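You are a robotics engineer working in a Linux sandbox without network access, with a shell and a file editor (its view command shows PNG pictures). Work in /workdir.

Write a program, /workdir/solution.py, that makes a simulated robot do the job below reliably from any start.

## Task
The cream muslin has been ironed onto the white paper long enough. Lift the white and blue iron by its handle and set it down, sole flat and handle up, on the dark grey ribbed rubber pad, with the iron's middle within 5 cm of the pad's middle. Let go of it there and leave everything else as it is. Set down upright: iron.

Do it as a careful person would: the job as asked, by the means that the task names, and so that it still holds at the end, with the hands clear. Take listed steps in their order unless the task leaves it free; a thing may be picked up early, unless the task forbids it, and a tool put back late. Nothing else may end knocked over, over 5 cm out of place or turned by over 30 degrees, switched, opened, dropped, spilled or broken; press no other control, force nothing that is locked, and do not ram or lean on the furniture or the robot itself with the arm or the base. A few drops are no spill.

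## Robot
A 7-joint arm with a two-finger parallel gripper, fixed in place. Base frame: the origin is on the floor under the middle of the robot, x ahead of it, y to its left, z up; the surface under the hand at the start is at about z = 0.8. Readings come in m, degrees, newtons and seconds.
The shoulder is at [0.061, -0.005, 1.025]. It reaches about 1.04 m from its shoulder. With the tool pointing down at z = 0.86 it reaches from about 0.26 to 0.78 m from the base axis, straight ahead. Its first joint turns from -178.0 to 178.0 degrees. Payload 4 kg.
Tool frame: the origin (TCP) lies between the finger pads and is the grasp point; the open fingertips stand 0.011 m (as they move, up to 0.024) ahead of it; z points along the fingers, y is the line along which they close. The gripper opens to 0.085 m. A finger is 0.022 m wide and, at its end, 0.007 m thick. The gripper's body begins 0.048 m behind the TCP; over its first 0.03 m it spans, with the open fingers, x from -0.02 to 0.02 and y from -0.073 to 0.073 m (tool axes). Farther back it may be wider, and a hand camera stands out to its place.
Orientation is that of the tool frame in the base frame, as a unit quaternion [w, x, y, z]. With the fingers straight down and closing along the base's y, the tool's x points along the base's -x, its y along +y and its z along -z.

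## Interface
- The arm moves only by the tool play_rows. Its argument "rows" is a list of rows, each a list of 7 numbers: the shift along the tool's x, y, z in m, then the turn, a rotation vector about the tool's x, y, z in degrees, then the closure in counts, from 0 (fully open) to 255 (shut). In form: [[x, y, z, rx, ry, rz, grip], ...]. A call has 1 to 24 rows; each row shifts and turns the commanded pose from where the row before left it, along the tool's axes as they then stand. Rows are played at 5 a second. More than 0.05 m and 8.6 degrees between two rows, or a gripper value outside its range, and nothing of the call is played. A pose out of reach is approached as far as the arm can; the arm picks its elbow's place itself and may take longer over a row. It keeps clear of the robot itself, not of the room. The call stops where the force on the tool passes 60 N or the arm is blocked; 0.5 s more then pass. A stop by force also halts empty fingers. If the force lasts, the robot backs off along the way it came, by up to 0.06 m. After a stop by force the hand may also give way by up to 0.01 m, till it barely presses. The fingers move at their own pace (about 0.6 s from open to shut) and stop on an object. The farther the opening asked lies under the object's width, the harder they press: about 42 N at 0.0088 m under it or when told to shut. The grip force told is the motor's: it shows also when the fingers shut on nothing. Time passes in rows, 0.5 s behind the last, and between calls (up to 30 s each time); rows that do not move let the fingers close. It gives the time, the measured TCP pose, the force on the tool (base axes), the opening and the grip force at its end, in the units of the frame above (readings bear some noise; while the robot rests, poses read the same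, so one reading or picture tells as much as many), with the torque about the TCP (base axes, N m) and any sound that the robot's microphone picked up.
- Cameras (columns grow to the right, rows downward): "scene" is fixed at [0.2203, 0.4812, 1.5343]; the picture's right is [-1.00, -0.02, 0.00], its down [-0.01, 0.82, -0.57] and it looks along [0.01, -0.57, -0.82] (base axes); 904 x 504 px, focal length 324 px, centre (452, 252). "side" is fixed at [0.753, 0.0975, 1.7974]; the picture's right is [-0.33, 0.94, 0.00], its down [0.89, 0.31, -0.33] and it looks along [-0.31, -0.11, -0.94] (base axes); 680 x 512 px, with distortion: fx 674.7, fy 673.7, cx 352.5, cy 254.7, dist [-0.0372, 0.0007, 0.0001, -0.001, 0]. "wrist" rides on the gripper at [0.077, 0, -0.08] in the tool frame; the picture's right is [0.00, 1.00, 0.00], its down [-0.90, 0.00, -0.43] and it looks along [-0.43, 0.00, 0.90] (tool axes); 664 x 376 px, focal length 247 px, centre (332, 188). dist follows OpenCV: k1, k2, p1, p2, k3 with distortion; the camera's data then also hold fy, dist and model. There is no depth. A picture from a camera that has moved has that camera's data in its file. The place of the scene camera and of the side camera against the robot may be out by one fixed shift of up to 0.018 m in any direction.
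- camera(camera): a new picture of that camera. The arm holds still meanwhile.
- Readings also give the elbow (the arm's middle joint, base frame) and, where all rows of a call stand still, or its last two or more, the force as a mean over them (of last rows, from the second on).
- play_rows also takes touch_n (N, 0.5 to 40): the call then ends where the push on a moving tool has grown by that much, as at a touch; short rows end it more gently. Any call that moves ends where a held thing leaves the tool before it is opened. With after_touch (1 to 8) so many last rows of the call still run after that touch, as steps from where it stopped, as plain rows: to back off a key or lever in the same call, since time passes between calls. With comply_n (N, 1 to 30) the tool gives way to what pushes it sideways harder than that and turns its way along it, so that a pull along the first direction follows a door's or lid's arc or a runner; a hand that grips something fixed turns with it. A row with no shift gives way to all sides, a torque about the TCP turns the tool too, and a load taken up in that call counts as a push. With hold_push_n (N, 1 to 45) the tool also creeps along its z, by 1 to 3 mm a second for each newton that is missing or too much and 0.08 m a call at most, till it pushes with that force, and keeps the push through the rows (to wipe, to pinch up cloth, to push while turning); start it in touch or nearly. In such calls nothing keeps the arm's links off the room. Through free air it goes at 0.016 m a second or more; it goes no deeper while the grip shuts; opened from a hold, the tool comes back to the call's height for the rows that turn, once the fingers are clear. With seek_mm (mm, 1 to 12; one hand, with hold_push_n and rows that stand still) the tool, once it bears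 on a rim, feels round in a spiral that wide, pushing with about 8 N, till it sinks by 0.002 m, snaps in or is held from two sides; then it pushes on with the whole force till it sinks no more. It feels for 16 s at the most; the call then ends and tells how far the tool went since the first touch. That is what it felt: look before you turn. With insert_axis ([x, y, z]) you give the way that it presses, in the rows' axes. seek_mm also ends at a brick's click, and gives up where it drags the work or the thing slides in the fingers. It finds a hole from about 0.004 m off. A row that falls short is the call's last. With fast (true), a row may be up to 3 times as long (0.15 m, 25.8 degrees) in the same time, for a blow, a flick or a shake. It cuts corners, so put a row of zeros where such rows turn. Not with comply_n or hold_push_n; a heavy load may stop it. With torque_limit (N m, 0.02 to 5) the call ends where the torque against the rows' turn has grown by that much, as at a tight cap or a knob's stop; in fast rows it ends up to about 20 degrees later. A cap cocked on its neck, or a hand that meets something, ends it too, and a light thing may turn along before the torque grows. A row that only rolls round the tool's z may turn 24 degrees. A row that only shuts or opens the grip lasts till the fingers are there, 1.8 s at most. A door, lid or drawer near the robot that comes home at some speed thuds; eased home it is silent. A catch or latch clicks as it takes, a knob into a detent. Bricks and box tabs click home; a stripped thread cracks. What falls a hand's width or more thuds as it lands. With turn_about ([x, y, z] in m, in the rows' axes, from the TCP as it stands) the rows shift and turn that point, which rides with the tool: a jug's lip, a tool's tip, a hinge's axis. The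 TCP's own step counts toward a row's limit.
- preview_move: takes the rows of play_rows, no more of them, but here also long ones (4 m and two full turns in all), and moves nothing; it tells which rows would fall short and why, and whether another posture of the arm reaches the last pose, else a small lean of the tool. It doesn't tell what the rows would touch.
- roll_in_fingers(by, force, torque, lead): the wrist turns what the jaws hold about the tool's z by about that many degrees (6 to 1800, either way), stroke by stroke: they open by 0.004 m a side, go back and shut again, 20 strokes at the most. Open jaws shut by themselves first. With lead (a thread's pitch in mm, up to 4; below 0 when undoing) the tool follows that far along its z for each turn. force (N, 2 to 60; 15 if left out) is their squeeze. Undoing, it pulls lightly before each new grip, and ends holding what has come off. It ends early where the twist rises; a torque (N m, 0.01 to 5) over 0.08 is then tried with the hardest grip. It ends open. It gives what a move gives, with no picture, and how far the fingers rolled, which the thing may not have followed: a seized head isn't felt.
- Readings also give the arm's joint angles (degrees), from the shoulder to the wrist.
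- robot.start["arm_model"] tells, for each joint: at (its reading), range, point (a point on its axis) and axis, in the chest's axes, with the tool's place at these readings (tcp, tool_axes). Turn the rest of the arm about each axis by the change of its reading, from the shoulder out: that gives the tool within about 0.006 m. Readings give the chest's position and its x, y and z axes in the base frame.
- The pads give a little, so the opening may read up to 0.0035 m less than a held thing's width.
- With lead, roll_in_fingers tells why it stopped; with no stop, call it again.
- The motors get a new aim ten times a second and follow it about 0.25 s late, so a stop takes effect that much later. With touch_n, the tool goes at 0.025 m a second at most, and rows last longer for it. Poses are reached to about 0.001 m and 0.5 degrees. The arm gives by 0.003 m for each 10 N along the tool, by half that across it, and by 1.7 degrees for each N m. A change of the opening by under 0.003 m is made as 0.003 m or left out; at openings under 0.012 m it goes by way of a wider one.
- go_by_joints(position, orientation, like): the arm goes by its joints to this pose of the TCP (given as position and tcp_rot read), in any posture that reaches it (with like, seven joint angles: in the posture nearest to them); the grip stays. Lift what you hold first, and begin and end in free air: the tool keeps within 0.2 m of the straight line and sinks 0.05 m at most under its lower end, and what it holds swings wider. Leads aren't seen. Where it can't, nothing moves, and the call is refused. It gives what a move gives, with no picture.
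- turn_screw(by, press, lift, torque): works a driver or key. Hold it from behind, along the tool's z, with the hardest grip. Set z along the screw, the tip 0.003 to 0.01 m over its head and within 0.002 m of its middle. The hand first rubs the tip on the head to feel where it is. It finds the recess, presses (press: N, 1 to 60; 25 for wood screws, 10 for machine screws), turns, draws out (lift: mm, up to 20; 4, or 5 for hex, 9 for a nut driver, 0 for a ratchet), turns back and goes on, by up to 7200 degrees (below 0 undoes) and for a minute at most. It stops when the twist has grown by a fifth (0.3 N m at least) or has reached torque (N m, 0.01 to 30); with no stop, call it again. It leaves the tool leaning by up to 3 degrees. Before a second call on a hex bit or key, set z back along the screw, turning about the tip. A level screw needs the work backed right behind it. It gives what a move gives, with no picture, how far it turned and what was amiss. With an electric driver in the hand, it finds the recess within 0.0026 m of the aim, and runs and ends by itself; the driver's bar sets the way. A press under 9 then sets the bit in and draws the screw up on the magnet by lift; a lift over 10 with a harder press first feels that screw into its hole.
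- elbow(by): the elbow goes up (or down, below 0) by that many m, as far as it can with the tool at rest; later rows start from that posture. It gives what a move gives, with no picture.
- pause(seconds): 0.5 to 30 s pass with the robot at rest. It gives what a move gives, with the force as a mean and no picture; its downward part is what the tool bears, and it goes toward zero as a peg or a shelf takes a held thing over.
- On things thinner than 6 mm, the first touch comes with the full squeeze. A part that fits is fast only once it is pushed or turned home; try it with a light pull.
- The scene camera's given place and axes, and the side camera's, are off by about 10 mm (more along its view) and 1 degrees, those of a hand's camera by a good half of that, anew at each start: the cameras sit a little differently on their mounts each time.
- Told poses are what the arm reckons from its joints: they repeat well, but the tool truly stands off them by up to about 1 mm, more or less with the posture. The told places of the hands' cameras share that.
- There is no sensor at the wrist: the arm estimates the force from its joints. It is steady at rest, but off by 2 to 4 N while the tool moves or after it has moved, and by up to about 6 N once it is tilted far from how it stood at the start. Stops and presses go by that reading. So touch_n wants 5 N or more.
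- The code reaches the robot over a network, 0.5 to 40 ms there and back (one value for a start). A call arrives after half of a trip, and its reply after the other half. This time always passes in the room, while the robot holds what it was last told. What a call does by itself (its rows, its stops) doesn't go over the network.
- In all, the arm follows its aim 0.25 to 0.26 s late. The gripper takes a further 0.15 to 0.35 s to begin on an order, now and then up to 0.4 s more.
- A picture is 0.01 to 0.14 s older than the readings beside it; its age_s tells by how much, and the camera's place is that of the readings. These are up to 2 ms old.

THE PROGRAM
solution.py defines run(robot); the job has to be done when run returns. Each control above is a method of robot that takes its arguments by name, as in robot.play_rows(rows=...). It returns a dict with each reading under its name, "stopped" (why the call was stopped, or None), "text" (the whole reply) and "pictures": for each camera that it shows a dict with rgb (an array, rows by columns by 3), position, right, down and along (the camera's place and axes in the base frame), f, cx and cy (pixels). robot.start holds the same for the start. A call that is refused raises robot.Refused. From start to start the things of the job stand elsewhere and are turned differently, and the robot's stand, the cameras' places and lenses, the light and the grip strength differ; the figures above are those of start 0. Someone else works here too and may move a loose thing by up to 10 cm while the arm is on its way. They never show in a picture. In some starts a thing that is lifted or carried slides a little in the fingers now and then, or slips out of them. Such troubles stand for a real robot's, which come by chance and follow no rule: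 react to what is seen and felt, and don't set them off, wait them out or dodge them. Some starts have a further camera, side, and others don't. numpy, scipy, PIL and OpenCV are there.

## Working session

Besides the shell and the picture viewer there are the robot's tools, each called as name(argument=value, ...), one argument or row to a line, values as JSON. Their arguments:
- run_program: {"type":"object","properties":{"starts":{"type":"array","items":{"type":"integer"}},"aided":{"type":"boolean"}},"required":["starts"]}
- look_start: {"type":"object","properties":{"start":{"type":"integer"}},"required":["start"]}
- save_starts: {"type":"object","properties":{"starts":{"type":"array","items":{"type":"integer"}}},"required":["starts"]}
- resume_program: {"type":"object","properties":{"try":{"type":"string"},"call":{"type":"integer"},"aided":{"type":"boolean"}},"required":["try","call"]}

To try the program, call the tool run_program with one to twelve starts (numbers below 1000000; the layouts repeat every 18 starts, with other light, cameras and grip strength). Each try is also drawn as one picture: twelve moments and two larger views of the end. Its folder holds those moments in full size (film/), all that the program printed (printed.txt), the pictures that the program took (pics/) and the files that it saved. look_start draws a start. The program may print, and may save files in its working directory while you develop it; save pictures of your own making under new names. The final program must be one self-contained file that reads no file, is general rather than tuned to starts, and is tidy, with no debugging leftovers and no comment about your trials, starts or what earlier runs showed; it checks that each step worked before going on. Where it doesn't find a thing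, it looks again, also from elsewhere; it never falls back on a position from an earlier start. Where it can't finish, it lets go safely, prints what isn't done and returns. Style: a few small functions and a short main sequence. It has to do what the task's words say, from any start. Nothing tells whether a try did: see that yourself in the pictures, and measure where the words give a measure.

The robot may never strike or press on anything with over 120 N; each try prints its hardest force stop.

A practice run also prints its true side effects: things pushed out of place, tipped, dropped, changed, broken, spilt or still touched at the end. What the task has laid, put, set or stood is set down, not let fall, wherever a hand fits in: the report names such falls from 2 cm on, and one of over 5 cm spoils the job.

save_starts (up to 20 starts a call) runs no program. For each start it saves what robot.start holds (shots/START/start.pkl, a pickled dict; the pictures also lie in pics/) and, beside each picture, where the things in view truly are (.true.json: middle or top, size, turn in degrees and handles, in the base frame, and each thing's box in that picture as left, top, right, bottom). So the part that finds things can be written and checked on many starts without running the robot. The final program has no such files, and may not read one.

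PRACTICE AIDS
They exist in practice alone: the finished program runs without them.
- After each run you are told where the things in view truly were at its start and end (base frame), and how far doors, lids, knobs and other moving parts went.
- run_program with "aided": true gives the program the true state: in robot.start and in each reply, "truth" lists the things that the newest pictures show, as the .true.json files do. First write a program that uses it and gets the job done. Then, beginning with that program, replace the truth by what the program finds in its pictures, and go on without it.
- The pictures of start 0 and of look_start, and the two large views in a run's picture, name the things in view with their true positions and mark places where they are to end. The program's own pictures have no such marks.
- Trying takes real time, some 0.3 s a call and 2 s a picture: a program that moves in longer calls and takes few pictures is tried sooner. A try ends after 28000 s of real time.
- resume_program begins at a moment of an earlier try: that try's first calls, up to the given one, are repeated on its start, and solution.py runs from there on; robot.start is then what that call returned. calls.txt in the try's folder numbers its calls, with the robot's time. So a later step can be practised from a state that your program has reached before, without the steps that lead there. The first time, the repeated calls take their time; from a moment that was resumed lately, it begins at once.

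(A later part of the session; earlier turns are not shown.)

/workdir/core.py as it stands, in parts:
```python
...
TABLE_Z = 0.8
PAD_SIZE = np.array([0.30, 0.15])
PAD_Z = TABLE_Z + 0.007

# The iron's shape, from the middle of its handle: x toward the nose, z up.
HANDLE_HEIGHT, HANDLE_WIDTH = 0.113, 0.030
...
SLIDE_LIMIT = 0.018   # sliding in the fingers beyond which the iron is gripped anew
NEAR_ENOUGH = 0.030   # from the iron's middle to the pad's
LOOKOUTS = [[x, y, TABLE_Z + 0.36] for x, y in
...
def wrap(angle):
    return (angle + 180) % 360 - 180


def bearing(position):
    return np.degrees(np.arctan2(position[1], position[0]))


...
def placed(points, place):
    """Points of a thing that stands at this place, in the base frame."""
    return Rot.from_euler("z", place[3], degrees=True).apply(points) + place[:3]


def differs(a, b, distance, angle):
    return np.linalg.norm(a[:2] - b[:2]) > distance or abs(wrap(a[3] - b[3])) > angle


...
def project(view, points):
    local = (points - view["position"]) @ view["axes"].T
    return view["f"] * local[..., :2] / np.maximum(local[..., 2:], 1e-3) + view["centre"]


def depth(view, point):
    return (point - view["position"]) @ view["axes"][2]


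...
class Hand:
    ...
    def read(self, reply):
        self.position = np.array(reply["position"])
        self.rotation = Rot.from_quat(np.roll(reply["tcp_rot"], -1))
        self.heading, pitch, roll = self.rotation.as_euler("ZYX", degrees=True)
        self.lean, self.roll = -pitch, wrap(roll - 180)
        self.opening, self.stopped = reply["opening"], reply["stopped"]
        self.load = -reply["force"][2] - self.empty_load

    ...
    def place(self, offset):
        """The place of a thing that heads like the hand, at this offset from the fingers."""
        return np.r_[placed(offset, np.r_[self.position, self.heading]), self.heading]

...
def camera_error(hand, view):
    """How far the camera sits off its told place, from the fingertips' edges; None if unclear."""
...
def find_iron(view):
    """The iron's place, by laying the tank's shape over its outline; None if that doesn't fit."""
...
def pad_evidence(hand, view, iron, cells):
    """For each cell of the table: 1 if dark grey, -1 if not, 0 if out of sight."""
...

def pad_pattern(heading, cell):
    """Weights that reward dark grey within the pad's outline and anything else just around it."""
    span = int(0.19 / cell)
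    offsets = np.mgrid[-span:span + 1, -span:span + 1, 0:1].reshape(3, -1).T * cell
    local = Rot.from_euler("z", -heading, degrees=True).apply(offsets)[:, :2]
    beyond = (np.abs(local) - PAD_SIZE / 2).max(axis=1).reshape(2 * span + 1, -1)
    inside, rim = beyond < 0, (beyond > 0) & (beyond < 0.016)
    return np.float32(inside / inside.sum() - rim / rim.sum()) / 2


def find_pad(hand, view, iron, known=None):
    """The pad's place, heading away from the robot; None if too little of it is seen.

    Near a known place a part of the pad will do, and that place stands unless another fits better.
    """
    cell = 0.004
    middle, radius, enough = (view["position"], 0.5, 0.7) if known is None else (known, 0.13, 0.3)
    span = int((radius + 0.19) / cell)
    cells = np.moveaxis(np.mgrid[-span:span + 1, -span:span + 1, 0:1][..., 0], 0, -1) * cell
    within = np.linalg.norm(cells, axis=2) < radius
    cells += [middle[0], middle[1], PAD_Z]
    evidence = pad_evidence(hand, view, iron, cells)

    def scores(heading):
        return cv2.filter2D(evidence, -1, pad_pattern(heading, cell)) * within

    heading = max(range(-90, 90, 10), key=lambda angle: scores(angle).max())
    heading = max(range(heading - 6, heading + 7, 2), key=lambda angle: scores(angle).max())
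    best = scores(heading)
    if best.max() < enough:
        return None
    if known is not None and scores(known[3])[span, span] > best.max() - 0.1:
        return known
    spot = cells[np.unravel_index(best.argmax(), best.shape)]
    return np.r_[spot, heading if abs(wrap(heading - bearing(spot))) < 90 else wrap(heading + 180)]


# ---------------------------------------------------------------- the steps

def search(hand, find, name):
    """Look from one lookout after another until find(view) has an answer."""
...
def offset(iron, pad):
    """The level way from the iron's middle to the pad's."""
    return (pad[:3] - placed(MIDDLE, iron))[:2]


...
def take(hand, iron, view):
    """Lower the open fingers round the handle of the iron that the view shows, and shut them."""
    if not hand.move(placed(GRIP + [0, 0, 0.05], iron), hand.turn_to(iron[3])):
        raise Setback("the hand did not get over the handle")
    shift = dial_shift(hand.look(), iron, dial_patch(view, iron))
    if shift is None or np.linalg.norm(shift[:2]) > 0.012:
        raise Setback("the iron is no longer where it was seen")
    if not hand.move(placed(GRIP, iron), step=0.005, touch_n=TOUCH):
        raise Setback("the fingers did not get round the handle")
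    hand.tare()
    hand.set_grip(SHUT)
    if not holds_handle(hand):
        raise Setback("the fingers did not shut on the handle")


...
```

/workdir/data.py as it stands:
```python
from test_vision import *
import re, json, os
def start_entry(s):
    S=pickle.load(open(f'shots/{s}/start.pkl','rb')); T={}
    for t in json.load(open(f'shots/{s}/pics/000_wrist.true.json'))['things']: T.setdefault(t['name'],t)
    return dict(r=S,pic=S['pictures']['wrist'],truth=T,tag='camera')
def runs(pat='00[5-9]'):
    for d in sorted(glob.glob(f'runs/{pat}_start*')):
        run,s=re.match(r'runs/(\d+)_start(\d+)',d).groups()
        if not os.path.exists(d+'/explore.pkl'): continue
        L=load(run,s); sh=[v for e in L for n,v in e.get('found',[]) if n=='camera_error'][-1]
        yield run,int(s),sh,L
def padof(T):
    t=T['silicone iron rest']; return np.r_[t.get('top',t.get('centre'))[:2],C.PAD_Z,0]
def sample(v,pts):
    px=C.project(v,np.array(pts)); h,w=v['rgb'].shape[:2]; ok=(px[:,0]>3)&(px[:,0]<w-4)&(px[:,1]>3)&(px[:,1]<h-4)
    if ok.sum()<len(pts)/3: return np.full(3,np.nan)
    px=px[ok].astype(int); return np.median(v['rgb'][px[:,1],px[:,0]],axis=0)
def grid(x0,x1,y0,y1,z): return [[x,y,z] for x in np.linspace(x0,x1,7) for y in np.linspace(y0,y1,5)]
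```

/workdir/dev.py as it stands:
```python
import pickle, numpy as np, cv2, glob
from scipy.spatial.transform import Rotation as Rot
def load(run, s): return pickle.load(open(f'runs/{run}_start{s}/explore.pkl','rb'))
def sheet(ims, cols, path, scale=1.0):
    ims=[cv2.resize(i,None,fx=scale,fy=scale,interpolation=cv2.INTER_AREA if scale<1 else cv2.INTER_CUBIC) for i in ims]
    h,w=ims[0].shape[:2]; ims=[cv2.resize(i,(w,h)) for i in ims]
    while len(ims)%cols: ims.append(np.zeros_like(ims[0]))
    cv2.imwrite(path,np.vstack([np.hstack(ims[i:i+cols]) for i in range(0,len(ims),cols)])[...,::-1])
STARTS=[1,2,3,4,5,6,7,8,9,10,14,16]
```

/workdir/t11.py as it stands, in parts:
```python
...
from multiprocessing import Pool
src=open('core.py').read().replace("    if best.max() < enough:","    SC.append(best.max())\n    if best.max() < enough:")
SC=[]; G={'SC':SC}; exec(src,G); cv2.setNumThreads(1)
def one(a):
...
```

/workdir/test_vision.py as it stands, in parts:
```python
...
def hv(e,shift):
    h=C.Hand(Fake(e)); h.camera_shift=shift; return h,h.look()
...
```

run_program(
  starts=[100,101,102,103,104],
  aided=true,
)

```text
start 100: the program ran to its end; ended at 52 s after 39 calls; force stops 0; side effects: none; picture: runs/013_start100/film.png
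truly, at the start (base frame, m): iron middle [0.607, 0.162, 0.88], turned -103.0 degrees; silicone iron rest top [0.605, -0.275, 0.806], turned -90.0 degrees; spray button middle [0.593, 0.1, 0.943], slid to -0.0 (shut 0.0, open 0.005); filler flap middle [0.59, 0.088, 0.914], turned to 0.0 degrees (shut 0.0, open 125.0); silicone iron rest middle [0.605, -0.275, 0.803], turned 0.0 degrees; steam dial middle [0.597, 0.119, 0.945], turned to 0.0 degrees (shut 0.0, open 120.0); wooden clapper middle [0.575, -0.415, 0.821], turned 3.0 degrees; heat dial middle [0.61, 0.176, 0.885], turned to 0.0 degrees (shut 0.0, open 270.0); trigger middle [0.66, -0.507, 0.95], turned to -0.0 degrees (shut 0.0, open 17.0)
truly, at the end (base frame, m): iron middle [0.61, -0.269, 0.87], turned -1.0 degrees; silicone iron rest top [0.605, -0.275, 0.806], turned -90.0 degrees; grey power button middle [0.526, -0.267, 0.92], slid to -0.0 (shut 0.0, open 0.002); steam dial middle [0.654, -0.27, 0.935], turned to 0.0 degrees (shut 0.0, open 120.0); spray button middle [0.674, -0.27, 0.933], slid to -0.0 (shut 0.0, open 0.005); heat dial middle [0.595, -0.269, 0.874], turned to 0.0 degrees (shut 0.0, open 270.0); wool pressing mat middle [0.65, 0.153, 0.81], turned -90.0 degrees; cream muslin middle [0.663, 0.161, 0.817], its own corners [[0.554, 0.302, 0.817], [0.561, 0.018, 0.817], [0.77, 0.024, 0.817], [0.765, 0.3, 0.817]], 100% lying open; filler flap middle [0.686, -0.27, 0.903], turned to 0.0 degrees (shut 0.0, open 125.0); torn freezer paper middle [0.659, 0.181, 0.817], its own corners [[0.533, 0.329, 0.818], [0.528, -0.022, 0.818], [0.793, 0.009, 0.819], [0.779, 0.403, 0.818]], 100% lying open; towel middle [0.66, 0.158, 0.802], its own corners [[0.441, 0.496, 0.802], [0.442, -0.18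, 0.802], [0.881, -0.185, 0.802], [0.878, 0.497, 0.802]], 100% lying open
truly, parts that move: spray button slides from 0 (shut) to 5 (open) mm: -0 at the start, -0 to -0 on the way, -0 at the end; filler flap turns from 0 (shut) to 125 (open) degrees: 0 at the start, 0 to 0 on the way, 0 at the end; steam dial turns from 0 (shut) to 120 (open) degrees: 0 at the start, 0 to 0 on the way, 0 at the end; heat dial turns from 0 (shut) to 270 (open) degrees: 0 at the start, 0 to 0 on the way, 0 at the end; trigger turns from 0 (shut) to 17 (open) degrees: -0 at the start, -0 to -0 on the way, -0 at the end; grey power button slides from 0 (shut) to 2 (open) mm: -0 at the start, -0 to -0 on the way, -0 at the end; dial turns from 0 (shut) to 355 (open) degrees: 0 at the start, 0 to 0 on the way, 0 at the end
mode stale
The iron stands on the pad.

start 101: the program ran to its end; ended at 67 s after 55 calls; force stops 0; side effects: none; picture: runs/013_start101/film.png
truly, at the start (base frame, m): iron middle [0.607, 0.112, 0.88], turned -103.0 degrees; silicone iron rest top [0.605, -0.325, 0.806], turned -90.0 degrees; grey power button middle [0.627, 0.194, 0.931], slid to -0.0 (shut 0.0, open 0.002); steam dial middle [0.597, 0.069, 0.945], turned to 0.0 degrees (shut 0.0, open 120.0); spray button middle [0.593, 0.05, 0.943], slid to -0.0 (shut 0.0, open 0.005); heat dial middle [0.61, 0.126, 0.885], turned to 0.0 degrees (shut 0.0, open 270.0); filler flap middle [0.59, 0.038, 0.914], turned to 0.0 degrees (shut 0.0, open 125.0); torn freezer paper middle [0.659, 0.132, 0.817], its own corners [[0.533, 0.279, 0.818], [0.528, -0.072, 0.818], [0.793, -0.041, 0.818], [0.779, 0.353, 0.818]], 100% lying open; wool pressing mat middle [0.65, 0.103, 0.81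], turned -90.0 degrees; cream muslin middle [0.663, 0.111, 0.817], its own corners [[0.554, 0.252, 0.817], [0.561, -0.031, 0.817], [0.77, -0.026, 0.817], [0.765, 0.25, 0.817]], 100% lying open; towel middle [0.66, 0.108, 0.802], its own corners [[0.439, 0.448, 0.802], [0.442, -0.23, 0.802], [0.881, -0.235, 0.802], [0.878, 0.447, 0.802]], 100% lying open
truly, at the end (base frame, m): iron middle [0.603, -0.327, 0.87], turned 0.0 degrees; silicone iron rest top [0.605, -0.325, 0.806], turned -90.0 degrees; wool pressing mat middle [0.65, 0.103, 0.81], turned -90.0 degrees; cream muslin middle [0.663, 0.111, 0.817], its own corners [[0.554, 0.252, 0.817], [0.561, -0.032, 0.817], [0.77, -0.026, 0.817], [0.765, 0.25, 0.817]], 100% lying open; torn freezer paper middle [0.659, 0.131, 0.817], its own corners [[0.533, 0.279, 0.818], [0.529, -0.072, 0.818], [0.794, -0.041, 0.819], [0.779, 0.353, 0.818]], 100% lying open; towel middle [0.66, 0.108, 0.802], its own corners [[0.442, 0.446, 0.802], [0.442, -0.23, 0.802], [0.881, -0.235, 0.802], [0.878, 0.447, 0.802]], 100% lying open; grey power button middle [0.518, -0.324, 0.92], slid to -0.0 (shut 0.0, open 0.002); steam dial middle [0.647, -0.327, 0.935], turned to 0.0 degrees (shut 0.0, open 120.0); iron cord middle [0.511, 0.249, 0.82]; spray button middle [0.667, -0.327, 0.933], slid to -0.0 (shut 0.0, open 0.005); heat dial middle [0.588, -0.327, 0.874], turned to 0.0 degrees (shut 0.0, open 270.0); filler flap middle [0.679, -0.327, 0.903], turned to 0.0 degrees (shut 0.0, open 125.0)
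truly, parts that move: grey power button slides from 0 (shut) to 2 (open) mm: -0 at the start, -0 to -0 on the way, -0 at the end; steam dial turns from 0 (shut) to 120 (open) degrees: 0 at the start, 0 to 0 on the way, 0 at the end; spray button slides from 0 (shut) to 5 (open) mm: -0 at the start, -0 to -0 on the way, -0 at the end; heat dial turns from 0 (shut) to 270 (open) degrees: 0 at the start, 0 to 0 on the way, 0 at the end; filler flap turns from 0 (shut) to 125 (open) degrees: 0 at the start, 0 to 0 on the way, 0 at the end; dial turns from 0 (shut) to 355 (open) degrees: 0 at the start, 0 to 0 on the way, 0 at the end; trigger turns from 0 (shut) to 17 (open) degrees: -0 at the start, -0 to -0 on the way, -0 at the end
mode blind
The iron stands on the pad.

start 102: the program ran to its end; ended at 74 s after 58 calls; force stops 0; side effects: none; picture: runs/013_start102/film.png
truly, at the start (base frame, m): iron middle [0.607, 0.162, 0.88], turned -103.0 degrees; silicone iron rest top [0.605, -0.275, 0.806], turned -90.0 degrees; steam dial middle [0.597, 0.119, 0.945], turned to 0.0 degrees (shut 0.0, open 120.0); spray button middle [0.593, 0.1, 0.943], slid to -0.0 (shut 0.0, open 0.005); grey power button middle [0.627, 0.244, 0.931], slid to -0.0 (shut 0.0, open 0.002); filler flap middle [0.59, 0.088, 0.914], turned to 0.0 degrees (shut 0.0, open 125.0); heat dial middle [0.61, 0.176, 0.885], turned to 0.0 degrees (shut 0.0, open 270.0)
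truly, at the end (base frame, m): iron middle [0.607, -0.274, 0.87], turned -2.0 degrees; silicone iron rest top [0.605, -0.275, 0.806], turned -90.0 degrees; grey power button middle [0.523, -0.269, 0.92], slid to -0.0 (shut 0.0, open 0.002); steam dial middle [0.652, -0.276, 0.935], turned to 0.0 degrees (shut 0.0, open 120.0); spray button middle [0.671, -0.277, 0.933], slid to -0.0 (shut 0.0, open 0.005); heat dial middle [0.593, -0.274, 0.874], turned to 0.0 degrees (shut 0.0, open 270.0); wool pressing mat middle [0.65, 0.153, 0.81], turned -90.0 degrees; cream muslin middle [0.663, 0.161, 0.817], its own corners [[0.554, 0.302, 0.817], [0.561, 0.018, 0.817], [0.77, 0.024, 0.817], [0.765, 0.3, 0.817]], 100% lying open; filler flap middle [0.683, -0.277, 0.903], turned to 0.0 degrees (shut 0.0, open 125.0); torn freezer paper middle [0.659, 0.181, 0.817], its own corners [[0.533, 0.329, 0.818], [0.529, -0.022, 0.818], [0.794, 0.009, 0.819], [0.779, 0.403, 0.818]], 100% lying open; towel middle [0.66, 0.158, 0.802], its own corners [[0.443, 0.496, 0.802], [0.442, -0.18, 0.802], [0.881, -0.185, 0.802], [0.878, 0.497, 0.802]], 100% lying open
truly, parts that move: steam dial turns from 0 (shut) to 120 (open) degrees: 0 at the start, 0 to 0 on the way, 0 at the end; spray button slides from 0 (shut) to 5 (open) mm: -0 at the start, -0 to -0 on the way, -0 at the end; grey power button slides from 0 (shut) to 2 (open) mm: -0 at the start, -0 to -0 on the way, -0 at the end; filler flap turns from 0 (shut) to 125 (open) degrees: 0 at the start, 0 to 0 on the way, 0 at the end; heat dial turns from 0 (shut) to 270 (open) degrees: 0 at the start, 0 to 0 on the way, 0 at the end; dial turns from 0 (shut) to 355 (open) degrees: 0 at the start, 0 to 0 on the way, 0 at the end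; trigger turns from 0 (shut) to 17 (open) degrees: -0 at the start, -0 to -0 on the way, -0 at the end
mode blind2
The iron stands on the pad.

start 103: the program ran to its end; ended at 93 s after 77 calls; force stops 0; side effects: none; picture: runs/013_start103/film.png
truly, at the start (base frame, m): iron middle [0.607, 0.112, 0.88], turned -103.0 degrees; silicone iron rest top [0.605, -0.325, 0.806], turned -90.0 degrees; wooden clapper middle [0.575, -0.465, 0.821], turned 3.0 degrees; silicone iron rest middle [0.605, -0.325, 0.803], turned 0.0 degrees; trigger middle [0.66, -0.557, 0.95], turned to -0.0 degrees (shut 0.0, open 17.0); filling cup middle [0.51, -0.585, 0.847], turned 90.0 degrees; water sprayer middle [0.667, -0.576, 0.897], turned -70.0 degrees
truly, at the end (base frame, m): iron middle [0.62, -0.322, 0.87], turned 0.0 degrees; silicone iron rest top [0.605, -0.325, 0.806], turned -90.0 degrees; wool pressing mat middle [0.651, 0.103, 0.81], turned -90.0 degrees; cream muslin middle [0.664, 0.11, 0.817], its own corners [[0.555, 0.251, 0.817], [0.563, -0.032, 0.817], [0.772, -0.027, 0.817], [0.766, 0.249, 0.817]], 100% lying open; torn freezer paper middle [0.66, 0.13, 0.817], its own corners [[0.534, 0.278, 0.818], [0.531, -0.074, 0.818], [0.796, -0.041, 0.819], [0.779, 0.352, 0.818]], 100% lying open; iron cord middle [0.56, 0.213, 0.827]; towel middle [0.66, 0.108, 0.802], its own corners [[0.44, 0.448, 0.802], [0.442, -0.23, 0.802], [0.881, -0.235, 0.802], [0.877, 0.447, 0.802]], 100% lying open; grey power button middle [0.535, -0.32, 0.92], slid to -0.0 (shut 0.0, open 0.002); steam dial middle [0.664, -0.322, 0.935], turned to 0.0 degrees (shut 0.0, open 120.0); spray button middle [0.683, -0.322, 0.933], slid to -0.0 (shut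 0.0, open 0.005); heat dial middle [0.605, -0.322, 0.874], turned to 0.0 degrees (shut 0.0, open 270.0); filler flap middle [0.696, -0.322, 0.903], turned to 0.0 degrees (shut 0.0, open 125.0)
truly, parts that move: trigger turns from 0 (shut) to 17 (open) degrees: -0 at the start, -0 to -0 on the way, -0 at the end; spray button slides from 0 (shut) to 5 (open) mm: -0 at the start, -0 to -0 on the way, -0 at the end; steam dial turns from 0 (shut) to 120 (open) degrees: 0 at the start, 0 to 0 on the way, 0 at the end; filler flap turns from 0 (shut) to 125 (open) degrees: 0 at the start, 0 to 0 on the way, 0 at the end; heat dial turns from 0 (shut) to 270 (open) degrees: 0 at the start, 0 to 0 on the way, 0 at the end; grey power button slides from 0 (shut) to 2 (open) mm: -0 at the start, -0 to -0 on the way, -0 at the end; dial turns from 0 (shut) to 355 (open) degrees: 0 at the start, 0 to 0 on the way, 0 at the end
mode iron
Starting over: the iron is no longer where it was seen.
Starting over: the iron slides in the fingers and needs a new grip.
The iron stands on the pad.

start 104: the program ran to its end; ended at 74 s after 56 calls; force stops 0; side effects: none; picture: runs/013_start104/film.png
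truly, at the start (base frame, m): iron middle [0.607, 0.162, 0.88], turned -103.0 degrees; silicone iron rest top [0.605, -0.275, 0.806], turned -90.0 degrees; silicone iron rest middle [0.605, -0.275, 0.803], turned 0.0 degrees; spray button middle [0.593, 0.1, 0.943], slid to -0.0 (shut 0.0, open 0.005); filler flap middle [0.59, 0.088, 0.914], turned to 0.0 degrees (shut 0.0, open 125.0); wooden clapper middle [0.575, -0.415, 0.821], turned 3.0 degrees; steam dial middle [0.597, 0.119, 0.945], turned to 0.0 degrees (shut 0.0, open 120.0); trigger middle [0.66, -0.507, 0.95], turned to -0.0 degrees (shut 0.0, open 17.0); filling cup middle [0.51, -0.535, 0.847], turned 90.0 degrees
truly, at the end (base frame, m): iron middle [0.625, -0.277, 0.87], turned -1.0 degrees; silicone iron rest top [0.605, -0.275, 0.806], turned -90.0 degrees; grey power button middle [0.54, -0.274, 0.92], slid to -0.0 (shut 0.0, open 0.002); steam dial middle [0.669, -0.278, 0.935], turned to 0.0 degrees (shut 0.0, open 120.0); spray button middle [0.689, -0.278, 0.933], slid to -0.0 (shut 0.0, open 0.005); wool pressing mat middle [0.65, 0.153, 0.81], turned -90.0 degrees; cream muslin middle [0.663, 0.161, 0.817], its own corners [[0.555, 0.303, 0.817], [0.561, 0.019, 0.817], [0.77, 0.024, 0.817], [0.765, 0.3, 0.817]], 100% lying open; heat dial middle [0.61, -0.277, 0.874], turned to 0.0 degrees (shut 0.0, open 270.0); torn freezer paper middle [0.659, 0.182, 0.817], its own corners [[0.534, 0.33, 0.818], [0.529, -0.022, 0.818], [0.794, 0.01, 0.819], [0.779, 0.403, 0.818]], 100% lying open; towel middle [0.66, 0.158, 0.802], its own corners [[0.444, 0.495, 0.802], [0.442, -0.18, 0.802], [0.881, -0.185, 0.802], [0.878, 0.497, 0.802]], 100% lying open; filler flap middle [0.701, -0.278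, 0.903], turned to 0.0 degrees (shut 0.0, open 125.0)
truly, parts that move: spray button slides from 0 (shut) to 5 (open) mm: -0 at the start, -0 to -0 on the way, -0 at the end; filler flap turns from 0 (shut) to 125 (open) degrees: 0 at the start, 0 to 0 on the way, 0 at the end; steam dial turns from 0 (shut) to 120 (open) degrees: 0 at the start, 0 to 0 on the way, 0 at the end; trigger turns from 0 (shut) to 17 (open) degrees: -0 at the start, -0 to -0 on the way, -0 at the end; heat dial turns from 0 (shut) to 270 (open) degrees: 0 at the start, 0 to 0 on the way, 0 at the end; grey power button slides from 0 (shut) to 2 (open) mm: -0 at the start, -0 to -0 on the way, -0 at the end; dial turns from 0 (shut) to 355 (open) degrees: 0 at the start, 0 to 0 on the way, 0 at the end
mode reach
False [ 0.6935 -0.1241  1.1348] 7.567172893458547 None
True [ 0.4995 -0.1003  1.1201] -0.11447670020213568 None
The iron stands on the pad.
```

```bash
cd /workdir && python3 show.py d 013 104 7 32 | cut -c1-170; echo; python3 show.py d 013 103 52 80 | cut -c1-150
```

```text
    7 cam [('find_iron', [611.0, 172.0, 930.0, -103.0]), ('find_pad', [606.0, -277.0, 807.0, 0.0])]
    8 cam [('find_iron', [611.0, 171.0, 931.0, -103.0])]
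9 20.4 [ 604.  138. 1031.] Fz -0.5 op 0.0853  | iron [0.607, 0.162, 0.88] -103.0 tilt 0 foot 0.817 [-54.   3.  93.]
    10 cam [('find_iron', [609.0, 176.0, 931.0, -103.0])]
11 21.7 [610. 182. 972.] Fz -1.2 op 0.0853  | iron [0.607, 0.162, 0.88] -103.0 tilt 0 foot 0.817 [ 6. -2. 42.]
    12 cam [('dial_shift', [-1.0, -1.0, 4.0])]
13 24.4 [612. 182. 922.] Fz -1.0 op 0.0853  | iron [0.607, 0.162, 0.88] -103.0 tilt 0 foot 0.817 [ 7.  0. -8.]
14 25.9 [611. 182. 922.] Fz -0.6 op 0.0291  | iron [0.607, 0.162, 0.88] -103.0 tilt 0 foot 0.817 [ 8. -1. -8.]
15 26.9 [611. 182. 937.] Fz -13.1 op 0.0291  | iron [0.607, 0.162, 0.895] -103.0 tilt 0 foot 0.831 [ 7. -1. -8.]
16 27.8 [611. 157. 936.] Fz -15.1 op 0.0291  | iron [0.607, 0.136, 0.895] -103.0 tilt 0 foot 0.83 [ 7. -0. -8.]
17 29.5 [612. 158. 922.] Fz -11.2 op 0.0291 stopped in row 6: the force on the tool changed by as much a | iron [0.607, 0.137, 0.88] -103.0 tilt 0 foot 0.817 [ 8.  0. -8.
18 30.3 [612. 157. 922.] Fz -8.7 op 0.0291  | iron [0.607, 0.136, 0.88] -103.0 tilt 0 foot 0.817 [ 7. -0. -8.]
19 31.0 [612. 157. 922.] Fz 9.2 op 0.0291  | iron [0.607, 0.136, 0.88] -103.0 tilt 0 foot 0.817 [ 7.  0. -8.]
20 32.8 [612. 158. 923.] Fz -1.3 op 0.0848  | iron [0.607, 0.136, 0.88] -103.0 tilt 0 foot 0.817 [ 8. -0. -7.]
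21 34.3 [ 612.  157. 1006.] Fz -2.5 op 0.0848  | iron [0.607, 0.136, 0.88] -103.0 tilt 0 foot 0.817 [ 7. -0. 76.]
22 35.2 [ 602.  142. 1032.] Fz -1.2 op 0.0848  | iron [0.607, 0.136, 0.88] -103.0 tilt 0 foot 0.817 [-27.  -6.  98.]
23 36.4 [610. 182. 971.] Fz -1.0 op 0.0848  | iron [0.607, 0.136, 0.88] -103.0 tilt 0 foot 0.817 [31. -7. 42.]
    24 cam [('dial_shift', [3.0, -1.0, -27.0])]
25 39.1 [610. 182. 922.] Fz -1.8 op 0.0848  | iron [0.607, 0.136, 0.88] -103.0 tilt 0 foot 0.817 [31. -7. -8.]
26 41.2 [610. 181. 922.] Fz -2.3 op 0.0289  | iron [0.602, 0.143, 0.88] -103.0 tilt 0 foot 0.817 [25. -1. -8.]
    27 cam []
28 42.2 [609. 182. 949.] Fz -13.0 op 0.0289  | iron [0.601, 0.144, 0.906] -103.0 tilt 1 foot 0.841 [25. -0. -7.]
    29 cam [('dial_shift', [-0.0, -0.0, -0.0]), ('find_pad', None)]
30 44.2 [609. 122. 956.] Fz -14.3 op 0.0289  | iron [0.618, 0.084, 0.913] -77.0 tilt 0 foot 0.849 [25. -0. -7.]
    31 cam [('dial_shift', [0.0, -0.0, -0.0]), ('find_pad', None)]

    52 cam [('find_iron', [649.0, -50.0, 932.0, -2.0])]
53 65.1 [643. -50. 972.] Fz 1.8 op 0.0852  | iron [0.662, -0.051, 0.88] -2.0 tilt 0 foot 0.816 [ 5.  1. 42.]
    54 cam [('dial_shift', [0.0, -1.0, -0.0])]
55 67.8 [643. -49. 922.] Fz 1.3 op 0.0852  | iron [0.662, -0.051, 0.88] -2.0 tilt 0 foot 0.816 [ 5.  2. -8.]
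56 69.9 [643. -49. 922.] Fz 0.4 op 0.0293  | iron [0.662, -0.05, 0.88] -3.0 tilt 0 foot 0.816 [ 5. -1. -8.]
    57 cam []
58 70.9 [643. -48. 953.] Fz -9.8 op 0.0293  | iron [0.661, -0.049, 0.91] -3.0 tilt 1 foot 0.845 [ 5.  0. -7.]
    59 cam [('dial_shift', [0.0, -0.0, -0.0]), ('find_pad', [608.0, -314.0, 807.0, 0.0])]
60 73.3 [ 631. -107.  952.] Fz -12.3 op 0.0293  | iron [0.65, -0.107, 0.909] 0.0 tilt 0 foot 0.846 [ 5. -0. -7.]
    61 cam [('dial_shift', [0.0, -0.0, -0.0]), ('find_pad', [608.0, -314.0, 807.0, 0.0])]
62 74.9 [ 620. -166.  953.] Fz -10.7 op 0.0293  | iron [0.638, -0.166, 0.91] -1.0 tilt 0 foot 0.846 [ 5. -0. -7.]
    63 cam [('dial_shift', [0.0, 0.0, -0.0]), ('find_pad', [608.0, -314.0, 807.0, 0.0])]
64 76.5 [ 608. -224.  953.] Fz -10.8 op 0.0293  | iron [0.626, -0.224, 0.91] 0.0 tilt 0 foot 0.847 [ 5. -1. -7.]
    65 cam [('dial_shift', [0.0, -0.0, -0.0]), ('find_pad', [620.0, -322.0, 807.0, 0.0])]
66 78.1 [ 603. -285.  952.] Fz -10.9 op 0.0293  | iron [0.622, -0.285, 0.909] 0.0 tilt 0 foot 0.846 [ 5. -0. -7.]
    67 cam [('dial_shift', [0.0, 0.0, -0.0]), ('find_pad', None)]
68 79.3 [ 602. -322.  952.] Fz -10.4 op 0.0293  | iron [0.62, -0.322, 0.909] 0.0 tilt 0 foot 0.845 [ 4. -1. -7.]
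    69 cam [('dial_shift', [0.0, 0.0, -0.0]), ('find_pad', None)]
70 82.7 [ 601. -322.  913.] Fz -6.2 op 0.0293 stopped in row 13: the force on the tool changed by as much  | iron [0.62, -0.322, 0.87] 0.0 tilt 0 foot
71 83.4 [ 601. -323.  913.] Fz -4.7 op 0.0293  | iron [0.62, -0.322, 0.87] 0.0 tilt 0 foot 0.807 [ 5.  0. -7.]
72 84.1 [ 601. -322.  912.] Fz 0.6 op 0.0293  | iron [0.62, -0.322, 0.87] 0.0 tilt 0 foot 0.807 [ 5. -0. -7.]
73 87.2 [ 600. -322.  911.] Fz 0.8 op 0.0852  | iron [0.62, -0.322, 0.87] 0.0 tilt 0 foot 0.807 [ 6. -0. -9.]
74 89.0 [ 601. -321. 1008.] Fz -0.5 op 0.0852  | iron [0.62, -0.322, 0.87] 0.0 tilt 0 foot 0.807 [ 5.  1. 88.]
75 89.9 [ 642. -322. 1019.] Fz -1.8 op 0.0852  | iron [0.62, -0.322, 0.87] 0.0 tilt 0 foot 0.807 [-52.   0.  92.]
    76 cam [('find_iron', [606.0, -321.0, 921.0, 0.0]), ('find_pad', [620.0, -322.0, 807.0, 0.0])]
77 93.3 [ 518.   -0. 1161.] Fz -0.8 op 0.0852  | iron [0.62, -0.322, 0.87] 0.0 tilt 0 foot 0.807 [ -0. 321. 257.]
```

```bash
cd /workdir && cat > t12.py <<'E'
from data import *
def draw(run,s,i):
    L=load(run,s); sh=[v for e in L for n,v in e.get('found',[]) if n=='camera_error'][-1]
    e=L[i]; h,v=hv(e,sh); im=np.uint8(np.clip(v['rgb'],0,255)).copy(); T=e['truth']['iron']; ir=np.r_[T['handles'][0],T['yaw']]
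    box=np.array([[.15,.075,0],[-.15,.075,0],[-.15,-.075,0],[.15,-.075,0]])
    cv2.polylines(im,[np.int32(C.project(v,C.placed(box,padof(L[-1]['truth']))))],True,(255,255,0),1)
    for n,p in e['found']:
        if n=='find_pad' and p is not None: cv2.polylines(im,[np.int32(C.project(v,C.placed(box,p)))],True,(255,0,0),1)
    cell=0.004; span=60; cells = np.moveaxis(np.mgrid[-span:span + 1, -span:span + 1, 0:1][..., 0], 0, -1) * cell+padof(L[-1]['truth'])[:3]
    ev=C.pad_evidence(h,v,ir,cells); ev=np.uint8(np.dstack([ev*100+128]*3)); cv2.rectangle(ev,(60-19,60-37),(60+19,60+37),(255,0,0),1)
    return np.hstack([im,cv2.resize(ev[::-1,::-1],(376,376),interpolation=cv2.INTER_NEAREST)])
if __name__=='__main__': sheet([draw('013',103,i) for i in(63,65,67,76)],2,'tmp_down.png',0.75)
E
python3 t12.py
```

```text
(no output)
```

View /workdir/tmp_down.png

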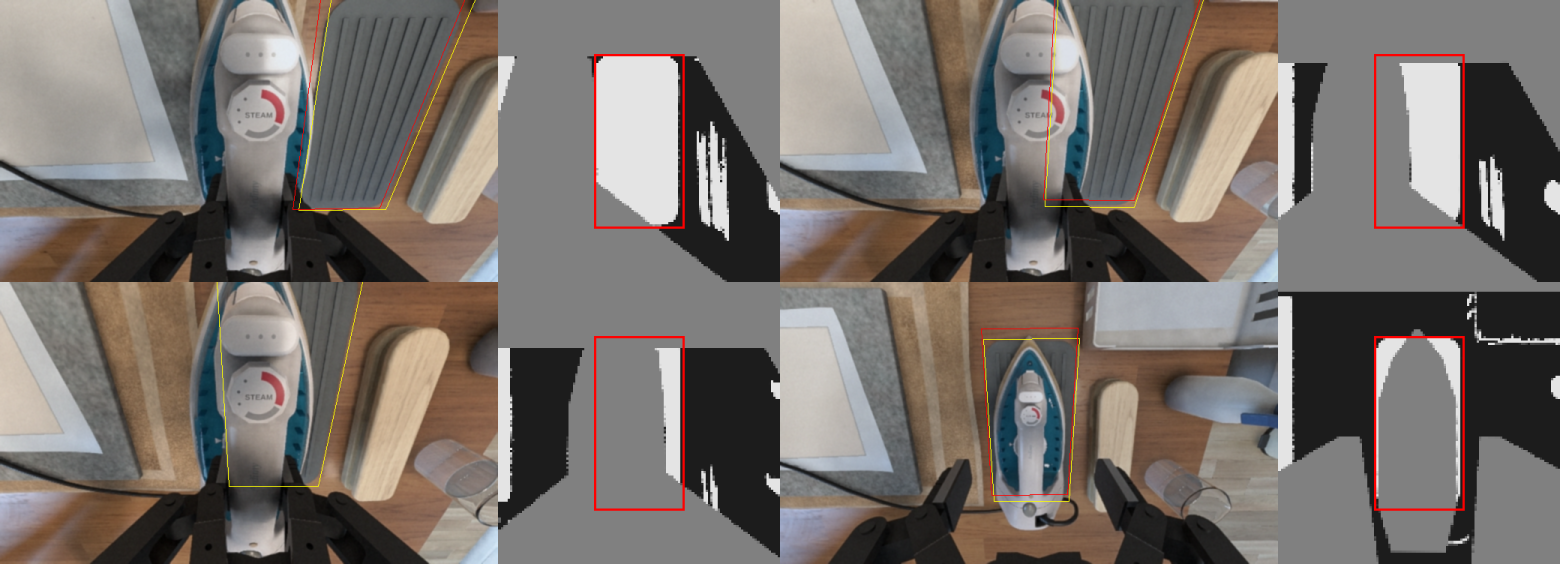

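```bash
cd /workdir && python3 - <<'E'
s=open('core.py').read()
a=s.index("def find_pad("); b=s.index("# ---------------------------------------------------------------- the steps")
s=s[:a]+'''def find_pad(hand, view, iron, known=None):
    """The pad's place, heading away from the robot; None if too little of it is seen.

    Near a known place a part of the pad will do, and that place stands unless another fits better.
    """
    if known is None:
        middle, radius, pull, enough = view["position"], 0.5, 0.0, 0.7
    else:
        middle, radius, pull, enough = known, 0.13, 0.7, 0.3
    cells = level_grid(radius + PATTERN_REACH)
    distance = np.linalg.norm(cells, axis=2)
    penalty = np.where(distance < radius, pull * distance, np.inf)
    cells += [middle[0], middle[1], PAD_Z]
    evidence = pad_evidence(hand, view, iron, cells)

    def scores(heading):
        return cv2.filter2D(evidence, -1, pad_pattern(heading)) - penalty

    heading = max(range(-90, 90, 10), key=lambda angle: scores(angle).max())
    heading = max(range(heading - 6, heading + 7, 2), key=lambda angle: scores(angle).max())
    best = scores(heading)
    if best.max() < enough:
        return None
    if known is not None and scores(known[3]).flat[distance.argmin()] > best.max() - 0.06:
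        return known
    spot = cells[np.unravel_index(best.argmax(), best.shape)]
    return np.r_[spot, heading if abs(wrap(heading - bearing(spot))) < 90 else wrap(heading + 180)]


'''+s[b:]
a=s.index("def pad_pattern("); b=s.index("def find_pad(")
s=s[:a]+'''def pad_pattern(heading):
    """Weights that reward dark grey within the pad's outline and anything else just around it."""
    local = level_grid(PATTERN_REACH) @ Rot.from_euler("z", heading, degrees=True).as_matrix()
    beyond = (np.abs(local[..., :2]) - PAD_SIZE / 2).max(axis=2)
    inside, rim = beyond < 0, (beyond > 0) & (beyond < 0.016)
    return np.float32(inside / inside.sum() - rim / rim.sum()) / 2


'''+s[b:]
s=s.replace('''def differs(a, b''','''def level_grid(reach, cell=0.004):
    """A square of level points about the origin."""
    steps = np.arange(-int(reach / cell), int(reach / cell) + 1) * cell
    x, y = np.meshgrid(steps, steps, indexing="ij")
    return np.dstack([x, y, np.zeros_like(x)])


def differs(a, b''')
s=s.replace('''PAD_Z = TABLE_Z + 0.007
''','''PAD_Z = TABLE_Z + 0.007
PATTERN_REACH = 0.19   # takes in the pad and a rim around it, however it is turned
''')
s=s.replace("np.linalg.norm(shift[:2]) > 0.012","np.linalg.norm(shift) > 0.013").replace("NEAR_ENOUGH = 0.030","NEAR_ENOUGH = 0.025")
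open('core.py','w').write(s)
E
cat > t13.py <<'E'
from data import *
from multiprocessing import Pool
cv2.setNumThreads(1)
def one(a):
    run,s,sh,L=a; cams=[e for e in L if e['tag']=='camera']; pad=padof(L[-1]['truth']); rng=np.random.default_rng(s); out=[]
    h,v=hv(cams[0],sh); p=C.find_pad(h,v,C.find_iron(v)); out.append(('first',0,np.hypot(*(p-pad)[:2]),p[3]))
    for e in cams:
        h,v=hv(e,sh); T=e['truth']['iron']; ir=np.r_[T['handles'][0],T['yaw']]
        kind='carry' if e['r']['opening']<0.05 else 'final' if abs(h.lean-10)<2 and np.linalg.norm(C.offset(ir,pad))<0.15 else None
        if kind is None or (kind=='carry' and np.linalg.norm(C.offset(ir,pad))>0.3): continue
        for d in(0,0.03,0.1):
            an=rng.uniform(0,6.3); k=(p if d==0 else pad+[d*np.cos(an),d*np.sin(an),0,rng.uniform(-150,150)*d]); q=C.find_pad(h,v,ir,k)
            out.append((kind,d,*((np.nan,np.nan) if q is None else (np.hypot(*(q-pad)[:2]),q[3]))))
    return out
if __name__=='__main__':
    R={a[1]:a for a in runs('0[01][3567]') if a[0]!='003'}
    O=sum(Pool(2).map(one,list(R.values())),[])
    for key in sorted({o[:2] for o in O}):
        A=np.array([o[2:] for o in O if o[:2]==key]); print(key,len(A),'none',np.isnan(A[:,0]).sum(),'err',np.nanpercentile(A[:,0]*1000,[50,90,98,100]),'head',np.nanmax(np.abs(A[:,1])))
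E
sed -i "s/        L=load(run,s); sh=/        if run in('002','003','004'): continue\n        L=load(run,s); sh=/" data.py; time python3 t13.py
```

```text
('carry', 0) 191 none 79 err [ 4.9  9.7 12.1 12.1] head 2.0
('carry', 0.03) 191 none 82 err [ 6.5 30.  30.  30. ] head 4.455255487865238
('carry', 0.1) 191 none 105 err [ 6.7 32.6 38.1 56.9] head 2.0
('final', 0) 33 none 1 err [2.7 6.4 8.3 9.7] head 2.0
('final', 0.03) 33 none 1 err [3.1 6.  7.4 7.6] head 2.0
('final', 0.1) 33 none 1 err [3.7 5.8 6.9 7. ] head 2.0
('first', 0) 31 none 0 err [ 5.3  9.7 12.  12.1] head 2.0
real	0m37.777s
user	1m10.670s
sys	0m2.168s
```

```bash
cd /workdir && cat > t14.py <<'E'
from data import *
src=open('core.py').read().replace("    if best.max() < enough:","    SC.append(best.max())\n    if best.max() < enough:")
SC=[]; G={'SC':SC}; exec(src,G)
o=[]
for run,s,sh,L in {a[1]:a for a in runs('0[01][3567]')}.values():
    pad=padof(L[-1]['truth'])
    for i,e in enumerate(L):
        if e['tag']!='camera' or e['r']['opening']<0.05: continue
        h,v=hv(e,sh); T=e['truth']['iron']; ir=np.r_[T['handles'][0],T['yaw']]
        if abs(h.lean-10)<2 and np.linalg.norm(C.offset(ir,pad))<0.15:
            G['find_pad'](h,v,ir,pad); o.append((round(SC[-1],2),run,s,i,C.offset(ir,pad).round(3).tolist()))
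print(sorted(o)[:5])
E
python3 t14.py; sed -n '1,60p;235,420p' core.py
```

```text
[(np.float64(0.27), '013', 102, 36, [-0.093, -0.037]), (np.float64(0.39), '006', 11, 40, [0.0, -0.009]), (np.float64(0.44), '007', 32, 53, [0.001, -0.015]), (np.float64(0.45), '007', 27, 47, [-0.004, -0.005]), (np.float64(0.46), '006', 24, 39, [0.0, 0.002])]
"""Lift the iron by its handle and set it down, sole flat, on the ribbed rubber pad.

Lengths are in metres and angles in degrees. A place is [x, y, z, heading] in the base
frame. The iron's place is that of the middle of its handle, heading toward its nose.
"""
import cv2
import numpy as np
from scipy.optimize import least_squares
from scipy.spatial.transform import Rotation as Rot

TABLE_Z = 0.8
PAD_SIZE = np.array([0.30, 0.15])
PAD_Z = TABLE_Z + 0.007
PATTERN_REACH = 0.19   # takes in the pad and a rim around it, however it is turned

# The iron's shape, from the middle of its handle: x toward the nose, z up.
HANDLE_HEIGHT, HANDLE_WIDTH = 0.113, 0.030
HANDLE_Z, TANK_Z = PAD_Z + HANDLE_HEIGHT, PAD_Z + 0.053   # with the iron on the pad
MIDDLE = np.array([0.013, 0.0, -0.05])
GRIP = np.array([-0.006, 0.0, -0.009])   # over the balance point, clear of dials and buttons
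STEAM_DIAL, DIAL_WIDTH = np.array([0.057, 0.0, 0.016]), 0.028
HALF_TANK = np.array([[.128, .002, -.068], [.113, .014, -.072], [.073, .035, -.069],
                      [.041, .045, -.067], [.014, .049, -.065], [-.039, .047, -.057],
                      [-.059, .035, -.040], [-.054, .019, -.016]])
HALF_BODY = np.array([[.158, .004, -.105], [.11, .04, -.095], [.04, .062, -.095],
                      [-.13, .064, -.1], [-.105, .03, 0], [.09, .019, .014]])

# The gripper's shape in the tool frame; y counts from a finger's inner face.
FINGERTIP = np.array([[.0097, .006, .0097], [.0097, 0, .0097], [.006, 0, .011],
                      [-.007, 0, .011], [-.011, 0, .007], [-.011, 0, -.015]])
FINGER = np.array([[.012, -.002, .024], [.012, .012, .024], [-.012, -.002, .024],
                   [.015, .05, -.05], [.015, -.03, -.05]])

OPEN, SHUT = 0, 255
CLEARANCE = 0.030     # under the sole while it is carried
STAGE = 0.06          # length of carry between two checks of the hold
STAGE_TURN = 26       # turn between two such checks
TOUCH = 7             # newtons that end a careful move
LEAST_LOAD = 4        # newtons that the hand bears at least while the iron hangs in it
SLIDE_LIMIT = 0.018   # sliding in the fingers beyond which the iron is gripped anew
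NEAR_ENOUGH = 0.025   # from the iron's middle to the pad's
LOOKOUTS = [[x, y, TABLE_Z + 0.36] for x, y in
            [(0.52, 0), (0.5, -0.2), (0.5, 0.2), (0.4, 0), (0.38, -0.35), (0.38, 0.35)]]
LOOKOUT_LEAN = 20
ATTEMPTS = 12


class Setback(Exception):
    """A step did not work."""


# ---------------------------------------------------------------- geometry

def wrap(angle):
    return (angle + 180) % 360 - 180


def bearing(position):
    return np.degrees(np.arctan2(position[1], position[0]))

        return None
    mm_per_pixel = 1000 * (view["position"][2] - TANK_Z) / view["f"]

    def misfit(place):
        model = project(view, placed(mirrored(HALF_TANK), place)) @ directions
        return (model.max(axis=0) - reach.max(axis=0) - 0.5)[uncut] * mm_per_pixel

    x, y, _ = on_level(view, outline, TANK_Z).mean(axis=0)
    leeway = np.array([np.inf, np.inf, 0.025, np.inf])
    guesses = np.array([[x, y, HANDLE_Z, heading] for heading in range(0, 360, 90)])
    fit = min((least_squares(misfit, guess, bounds=(guess - leeway, guess + leeway),
                             loss="soft_l1", x_scale=[0.01, 0.01, 0.01, 5]) for guess in guesses),
              key=lambda result: result.cost)
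    return np.r_[fit.x[:3], wrap(fit.x[3])] if np.abs(fit.fun).mean() < 4 else None


def fine_detail(view):
    green = np.log(view["rgb"][..., 1] + 10)
    return np.tanh((green - cv2.GaussianBlur(green, (0, 0), 5)) / 0.1)


def dial_patch(view, iron):
    """The steam dial's looks, cut out of a picture of the iron at this place."""
    dial = placed(STEAM_DIAL, iron)
    size = round(view["f"] * DIAL_WIDTH / depth(view, dial))
    return cv2.getRectSubPix(fine_detail(view), (size, size), tuple(project(view, dial)))


def dial_shift(view, iron, patch):
    """How far the steam dial is off from where the iron's place puts it; None if it isn't seen."""
    dial, detail, matches = placed(STEAM_DIAL, iron), fine_detail(view), []
    for distance in depth(view, dial) + np.arange(-0.008, 0.034, 0.002):
        size = round(view["f"] * DIAL_WIDTH / distance)
        likeness = cv2.matchTemplate(detail, cv2.resize(patch, (size, size)), cv2.TM_CCOEFF_NORMED)
        _, best, _, corner = cv2.minMaxLoc(likeness)
        ray = rays(view, np.array([corner]) + (size - 1) / 2)[0]
        matches.append((best, view["position"] + distance * ray - dial))
    best, shift = max(matches, key=lambda match: match[0])
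    return shift if best > 0.4 else None


def pad_evidence(hand, view, iron, cells):
    """For each cell of the table: 1 if dark grey, -1 if not, 0 if out of sight."""
    red, green, blue = cv2.split(view["rgb"])
    total = red + green + blue
    dark_grey = (red - blue < 0.03 * total) & (total < 470)
    evidence = np.float32(dark_grey) * 2 - 1
    hidden = [hand.to_base((FINGER + [0, hand.opening / 2, 0]) * [1, side, 1]) for side in (-1, 1)]
    if iron is not None:
        hidden.append(placed(mirrored(HALF_BODY), iron))
    for solid in hidden:
        cv2.fillConvexPoly(evidence, cv2.convexHull(np.int32(project(view, solid))), 0)
    return cv2.remap(evidence, np.float32(project(view, cells)), None, cv2.INTER_LINEAR)


def pad_pattern(heading):
    """Weights that reward dark grey within the pad's outline and anything else just around it."""
    local = level_grid(PATTERN_REACH) @ Rot.from_euler("z", heading, degrees=True).as_matrix()
    beyond = (np.abs(local[..., :2]) - PAD_SIZE / 2).max(axis=2)
    inside, rim = beyond < 0, (beyond > 0) & (beyond < 0.016)
    return np.float32(inside / inside.sum() - rim / rim.sum()) / 2


def find_pad(hand, view, iron, known=None):
    """The pad's place, heading away from the robot; None if too little of it is seen.

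    Near a known place a part of the pad will do, and that place stands unless another fits better.
    """
    if known is None:
        middle, radius, pull, enough = view["position"], 0.5, 0.0, 0.7
    else:
        middle, radius, pull, enough = known, 0.13, 0.7, 0.3
    cells = level_grid(radius + PATTERN_REACH)
    distance = np.linalg.norm(cells, axis=2)
    penalty = np.where(distance < radius, pull * distance, np.inf)
    cells += [middle[0], middle[1], PAD_Z]
    evidence = pad_evidence(hand, view, iron, cells)

    def scores(heading):
        return cv2.filter2D(evidence, -1, pad_pattern(heading)) - penalty

    heading = max(range(-90, 90, 10), key=lambda angle: scores(angle).max())
    heading = max(range(heading - 6, heading + 7, 2), key=lambda angle: scores(angle).max())
    best = scores(heading)
    if best.max() < enough:
        return None
    if known is not None and scores(known[3]).flat[distance.argmin()] > best.max() - 0.06:
        return known
    spot = cells[np.unravel_index(best.argmax(), best.shape)]
    return np.r_[spot, heading if abs(wrap(heading - bearing(spot))) < 90 else wrap(heading + 180)]


# ---------------------------------------------------------------- the steps

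def search(hand, find, name):
    """Look from one lookout after another until find(view) has an answer."""
    for lookout in LOOKOUTS:
        if np.linalg.norm(hand.position - lookout) > 0.01:
            hand.move(lookout, hand.turn_to(0), LOOKOUT_LEAN)
        found = find(hand.look())
        if found is not None:
            return found
    raise Setback(f"{name} could not be made out")


def get_ready(hand):
    """Take up a posture with room to turn the wrist, and learn how the camera sits on the hand."""
    hand.rise(max(0.0, TABLE_Z + 0.33 - hand.position[2]))
    for lookout in LOOKOUTS:
        try:
            hand.unfold(lookout, LOOKOUT_LEAN)
            break
        except hand.robot.Refused:
            continue
    hand.camera_shift = search(hand, lambda view: camera_error(hand, view), "the fingertips")


def inspect(hand, iron):
    """Look at the iron from right above until it is seen where it was thought to be."""
    for _ in range(5):
        hand.move(placed([0.035, 0, 0.10], iron), hand.turn_to(iron[3]), lean=10)
        view = hand.look()
        seen = find_iron(view)
        if seen is not None and not differs(seen, iron, 0.015, 6):
            return seen, view
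        iron = seen if seen is not None else search(hand, find_iron, "the iron")
    raise Setback("the iron's place stays unclear")


def offset(iron, pad):
    """The level way from the iron's middle to the pad's."""
    return (pad[:3] - placed(MIDDLE, iron))[:2]


def rests_on_pad(hand, view, iron, pad):
    """Whether the iron is seen on the pad's middle, along it and at its height; and the pad."""
    if np.linalg.norm(offset(iron, pad)) > 0.15:
        return False, pad
    seen = find_pad(hand, view, iron, pad)
    if seen is None:
        seen = search(hand, lambda other: find_pad(hand, other, iron, pad), "the pad")
    centred = np.linalg.norm(offset(iron, seen)) < NEAR_ENOUGH
    along = abs(wrap(iron[3] - seen[3])) < 15
    return centred and along and abs(iron[2] - HANDLE_Z) < 0.01, seen


def holds_handle(hand):
    return hand.grip == SHUT and abs(hand.opening - HANDLE_WIDTH) < 0.008


def take(hand, iron, view):
    """Lower the open fingers round the handle of the iron that the view shows, and shut them."""
    if not hand.move(placed(GRIP + [0, 0, 0.05], iron), hand.turn_to(iron[3])):
        raise Setback("the hand did not get over the handle")
    shift = dial_shift(hand.look(), iron, dial_patch(view, iron))
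    if shift is None or np.linalg.norm(shift) > 0.013:
        raise Setback("the iron is no longer where it was seen")
    if not hand.move(placed(GRIP, iron), step=0.005, touch_n=TOUCH):
        raise Setback("the fingers did not get round the handle")
    hand.tare()
    hand.set_grip(SHUT)
    if not holds_handle(hand):
        raise Setback("the fingers did not shut on the handle")


def carry_to(hand, spot, level, turn=0.0):
    """One stage of the carry, at whose end the iron has to hang in the fingers."""
    unhindered = hand.move(np.r_[spot, level], turn, step=0.02)
    if not holds_handle(hand) or hand.load < LEAST_LOAD:
        raise Setback("the iron does not hang in the fingers")
    if not unhindered:
        raise Setback("the carry was hindered")


def carry(hand, pad):
    """Lift the iron and carry it low to above the pad; returns the pad's place as last seen."""
    patch, sunk = dial_patch(hand.look(), hand.place(-GRIP)), 0.0
    level = max(hand.position[2], HANDLE_Z + GRIP[2]) + CLEARANCE
    carry_to(hand, hand.position[:2], level)
    for _ in range(30):
        view = hand.look()
        shift = dial_shift(view, hand.place(-GRIP), patch)
        sunk = sunk if shift is None else max(-shift[2], 0.0)
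        held = hand.place(-GRIP - [0, 0, sunk])
        seen = find_pad(hand, view, held, pad)
        pad = pad if seen is None else seen
```

```bash
cd /workdir && cat > t15.py <<'E'
from data import *
from multiprocessing import Pool
cv2.setNumThreads(1)
def one(s):
    e=start_entry(s); sh=C.camera_error(*hv(e,np.zeros(3))); h,v=hv(e,sh); d=C.placed(C.STEAM_DIAL,h.place(-C.GRIP)); dep=C.depth(v,d); px=C.project(v,d); size=v['f']*C.DIAL_WIDTH/dep
    return [s,*(sh*1000),v['f'],dep*1000,px[1]-size/2,size,*v['rgb'].shape[:2],*(h.rotation.inv().apply(e['pic']['position']-h.position)*1000)]
if __name__=='__main__':
    A=np.array(Pool(2).map(one,list(range(18))+list(range(100,200))))
    print('s shift(3) f depth top size h w told(3)'); print(A.min(0)); print(A.max(0)); print(A.std(0)); print(A[np.argsort(A[:,6])[:6]])
E
python3 t15.py
```

```text
s shift(3) f depth top size h w told(3)
[  0.  -15.7 -11.6 -41.6 247.2  36.8  19.9  71.3 376.  664.   70.2  -1.7 -81.1]
[199.   12.    8.2  19.8 247.2  97.1 149.5 188.2 376.  664.   78.9   1.6 -69.5]
[57.3  4.2  3.7  8.6  0.   8.1 22.1 17.4  0.   0.   1.2  1.   1.2]
[[143.    1.1   6.9   9.  247.2  46.6  19.9 148.5 376.  664.   77.3  -0.3 -79.8]
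 [131.   -5.1  -0.4  19.8 247.2  36.8  22.2 188.2 376.  664.   77.4   1.2 -80.8]
 [152.   -3.4   8.    9.4 247.2  47.3  23.  146.4 376.  664.   78.9   0.2 -80.2]
 [  7.   -2.8   3.9  12.4 247.2  44.1  28.7 157.1 376.  664.   77.8  -0.9 -80.7]
 [146.    1.9   7.3   5.6 247.2  50.2  32.9 137.9 376.  664.   77.9  -0.6 -79.7]
 [165.   -1.1   4.7   6.4 247.2  49.8  40.2 139.  376.  664.   77.2  -1.2 -80.6]]
```

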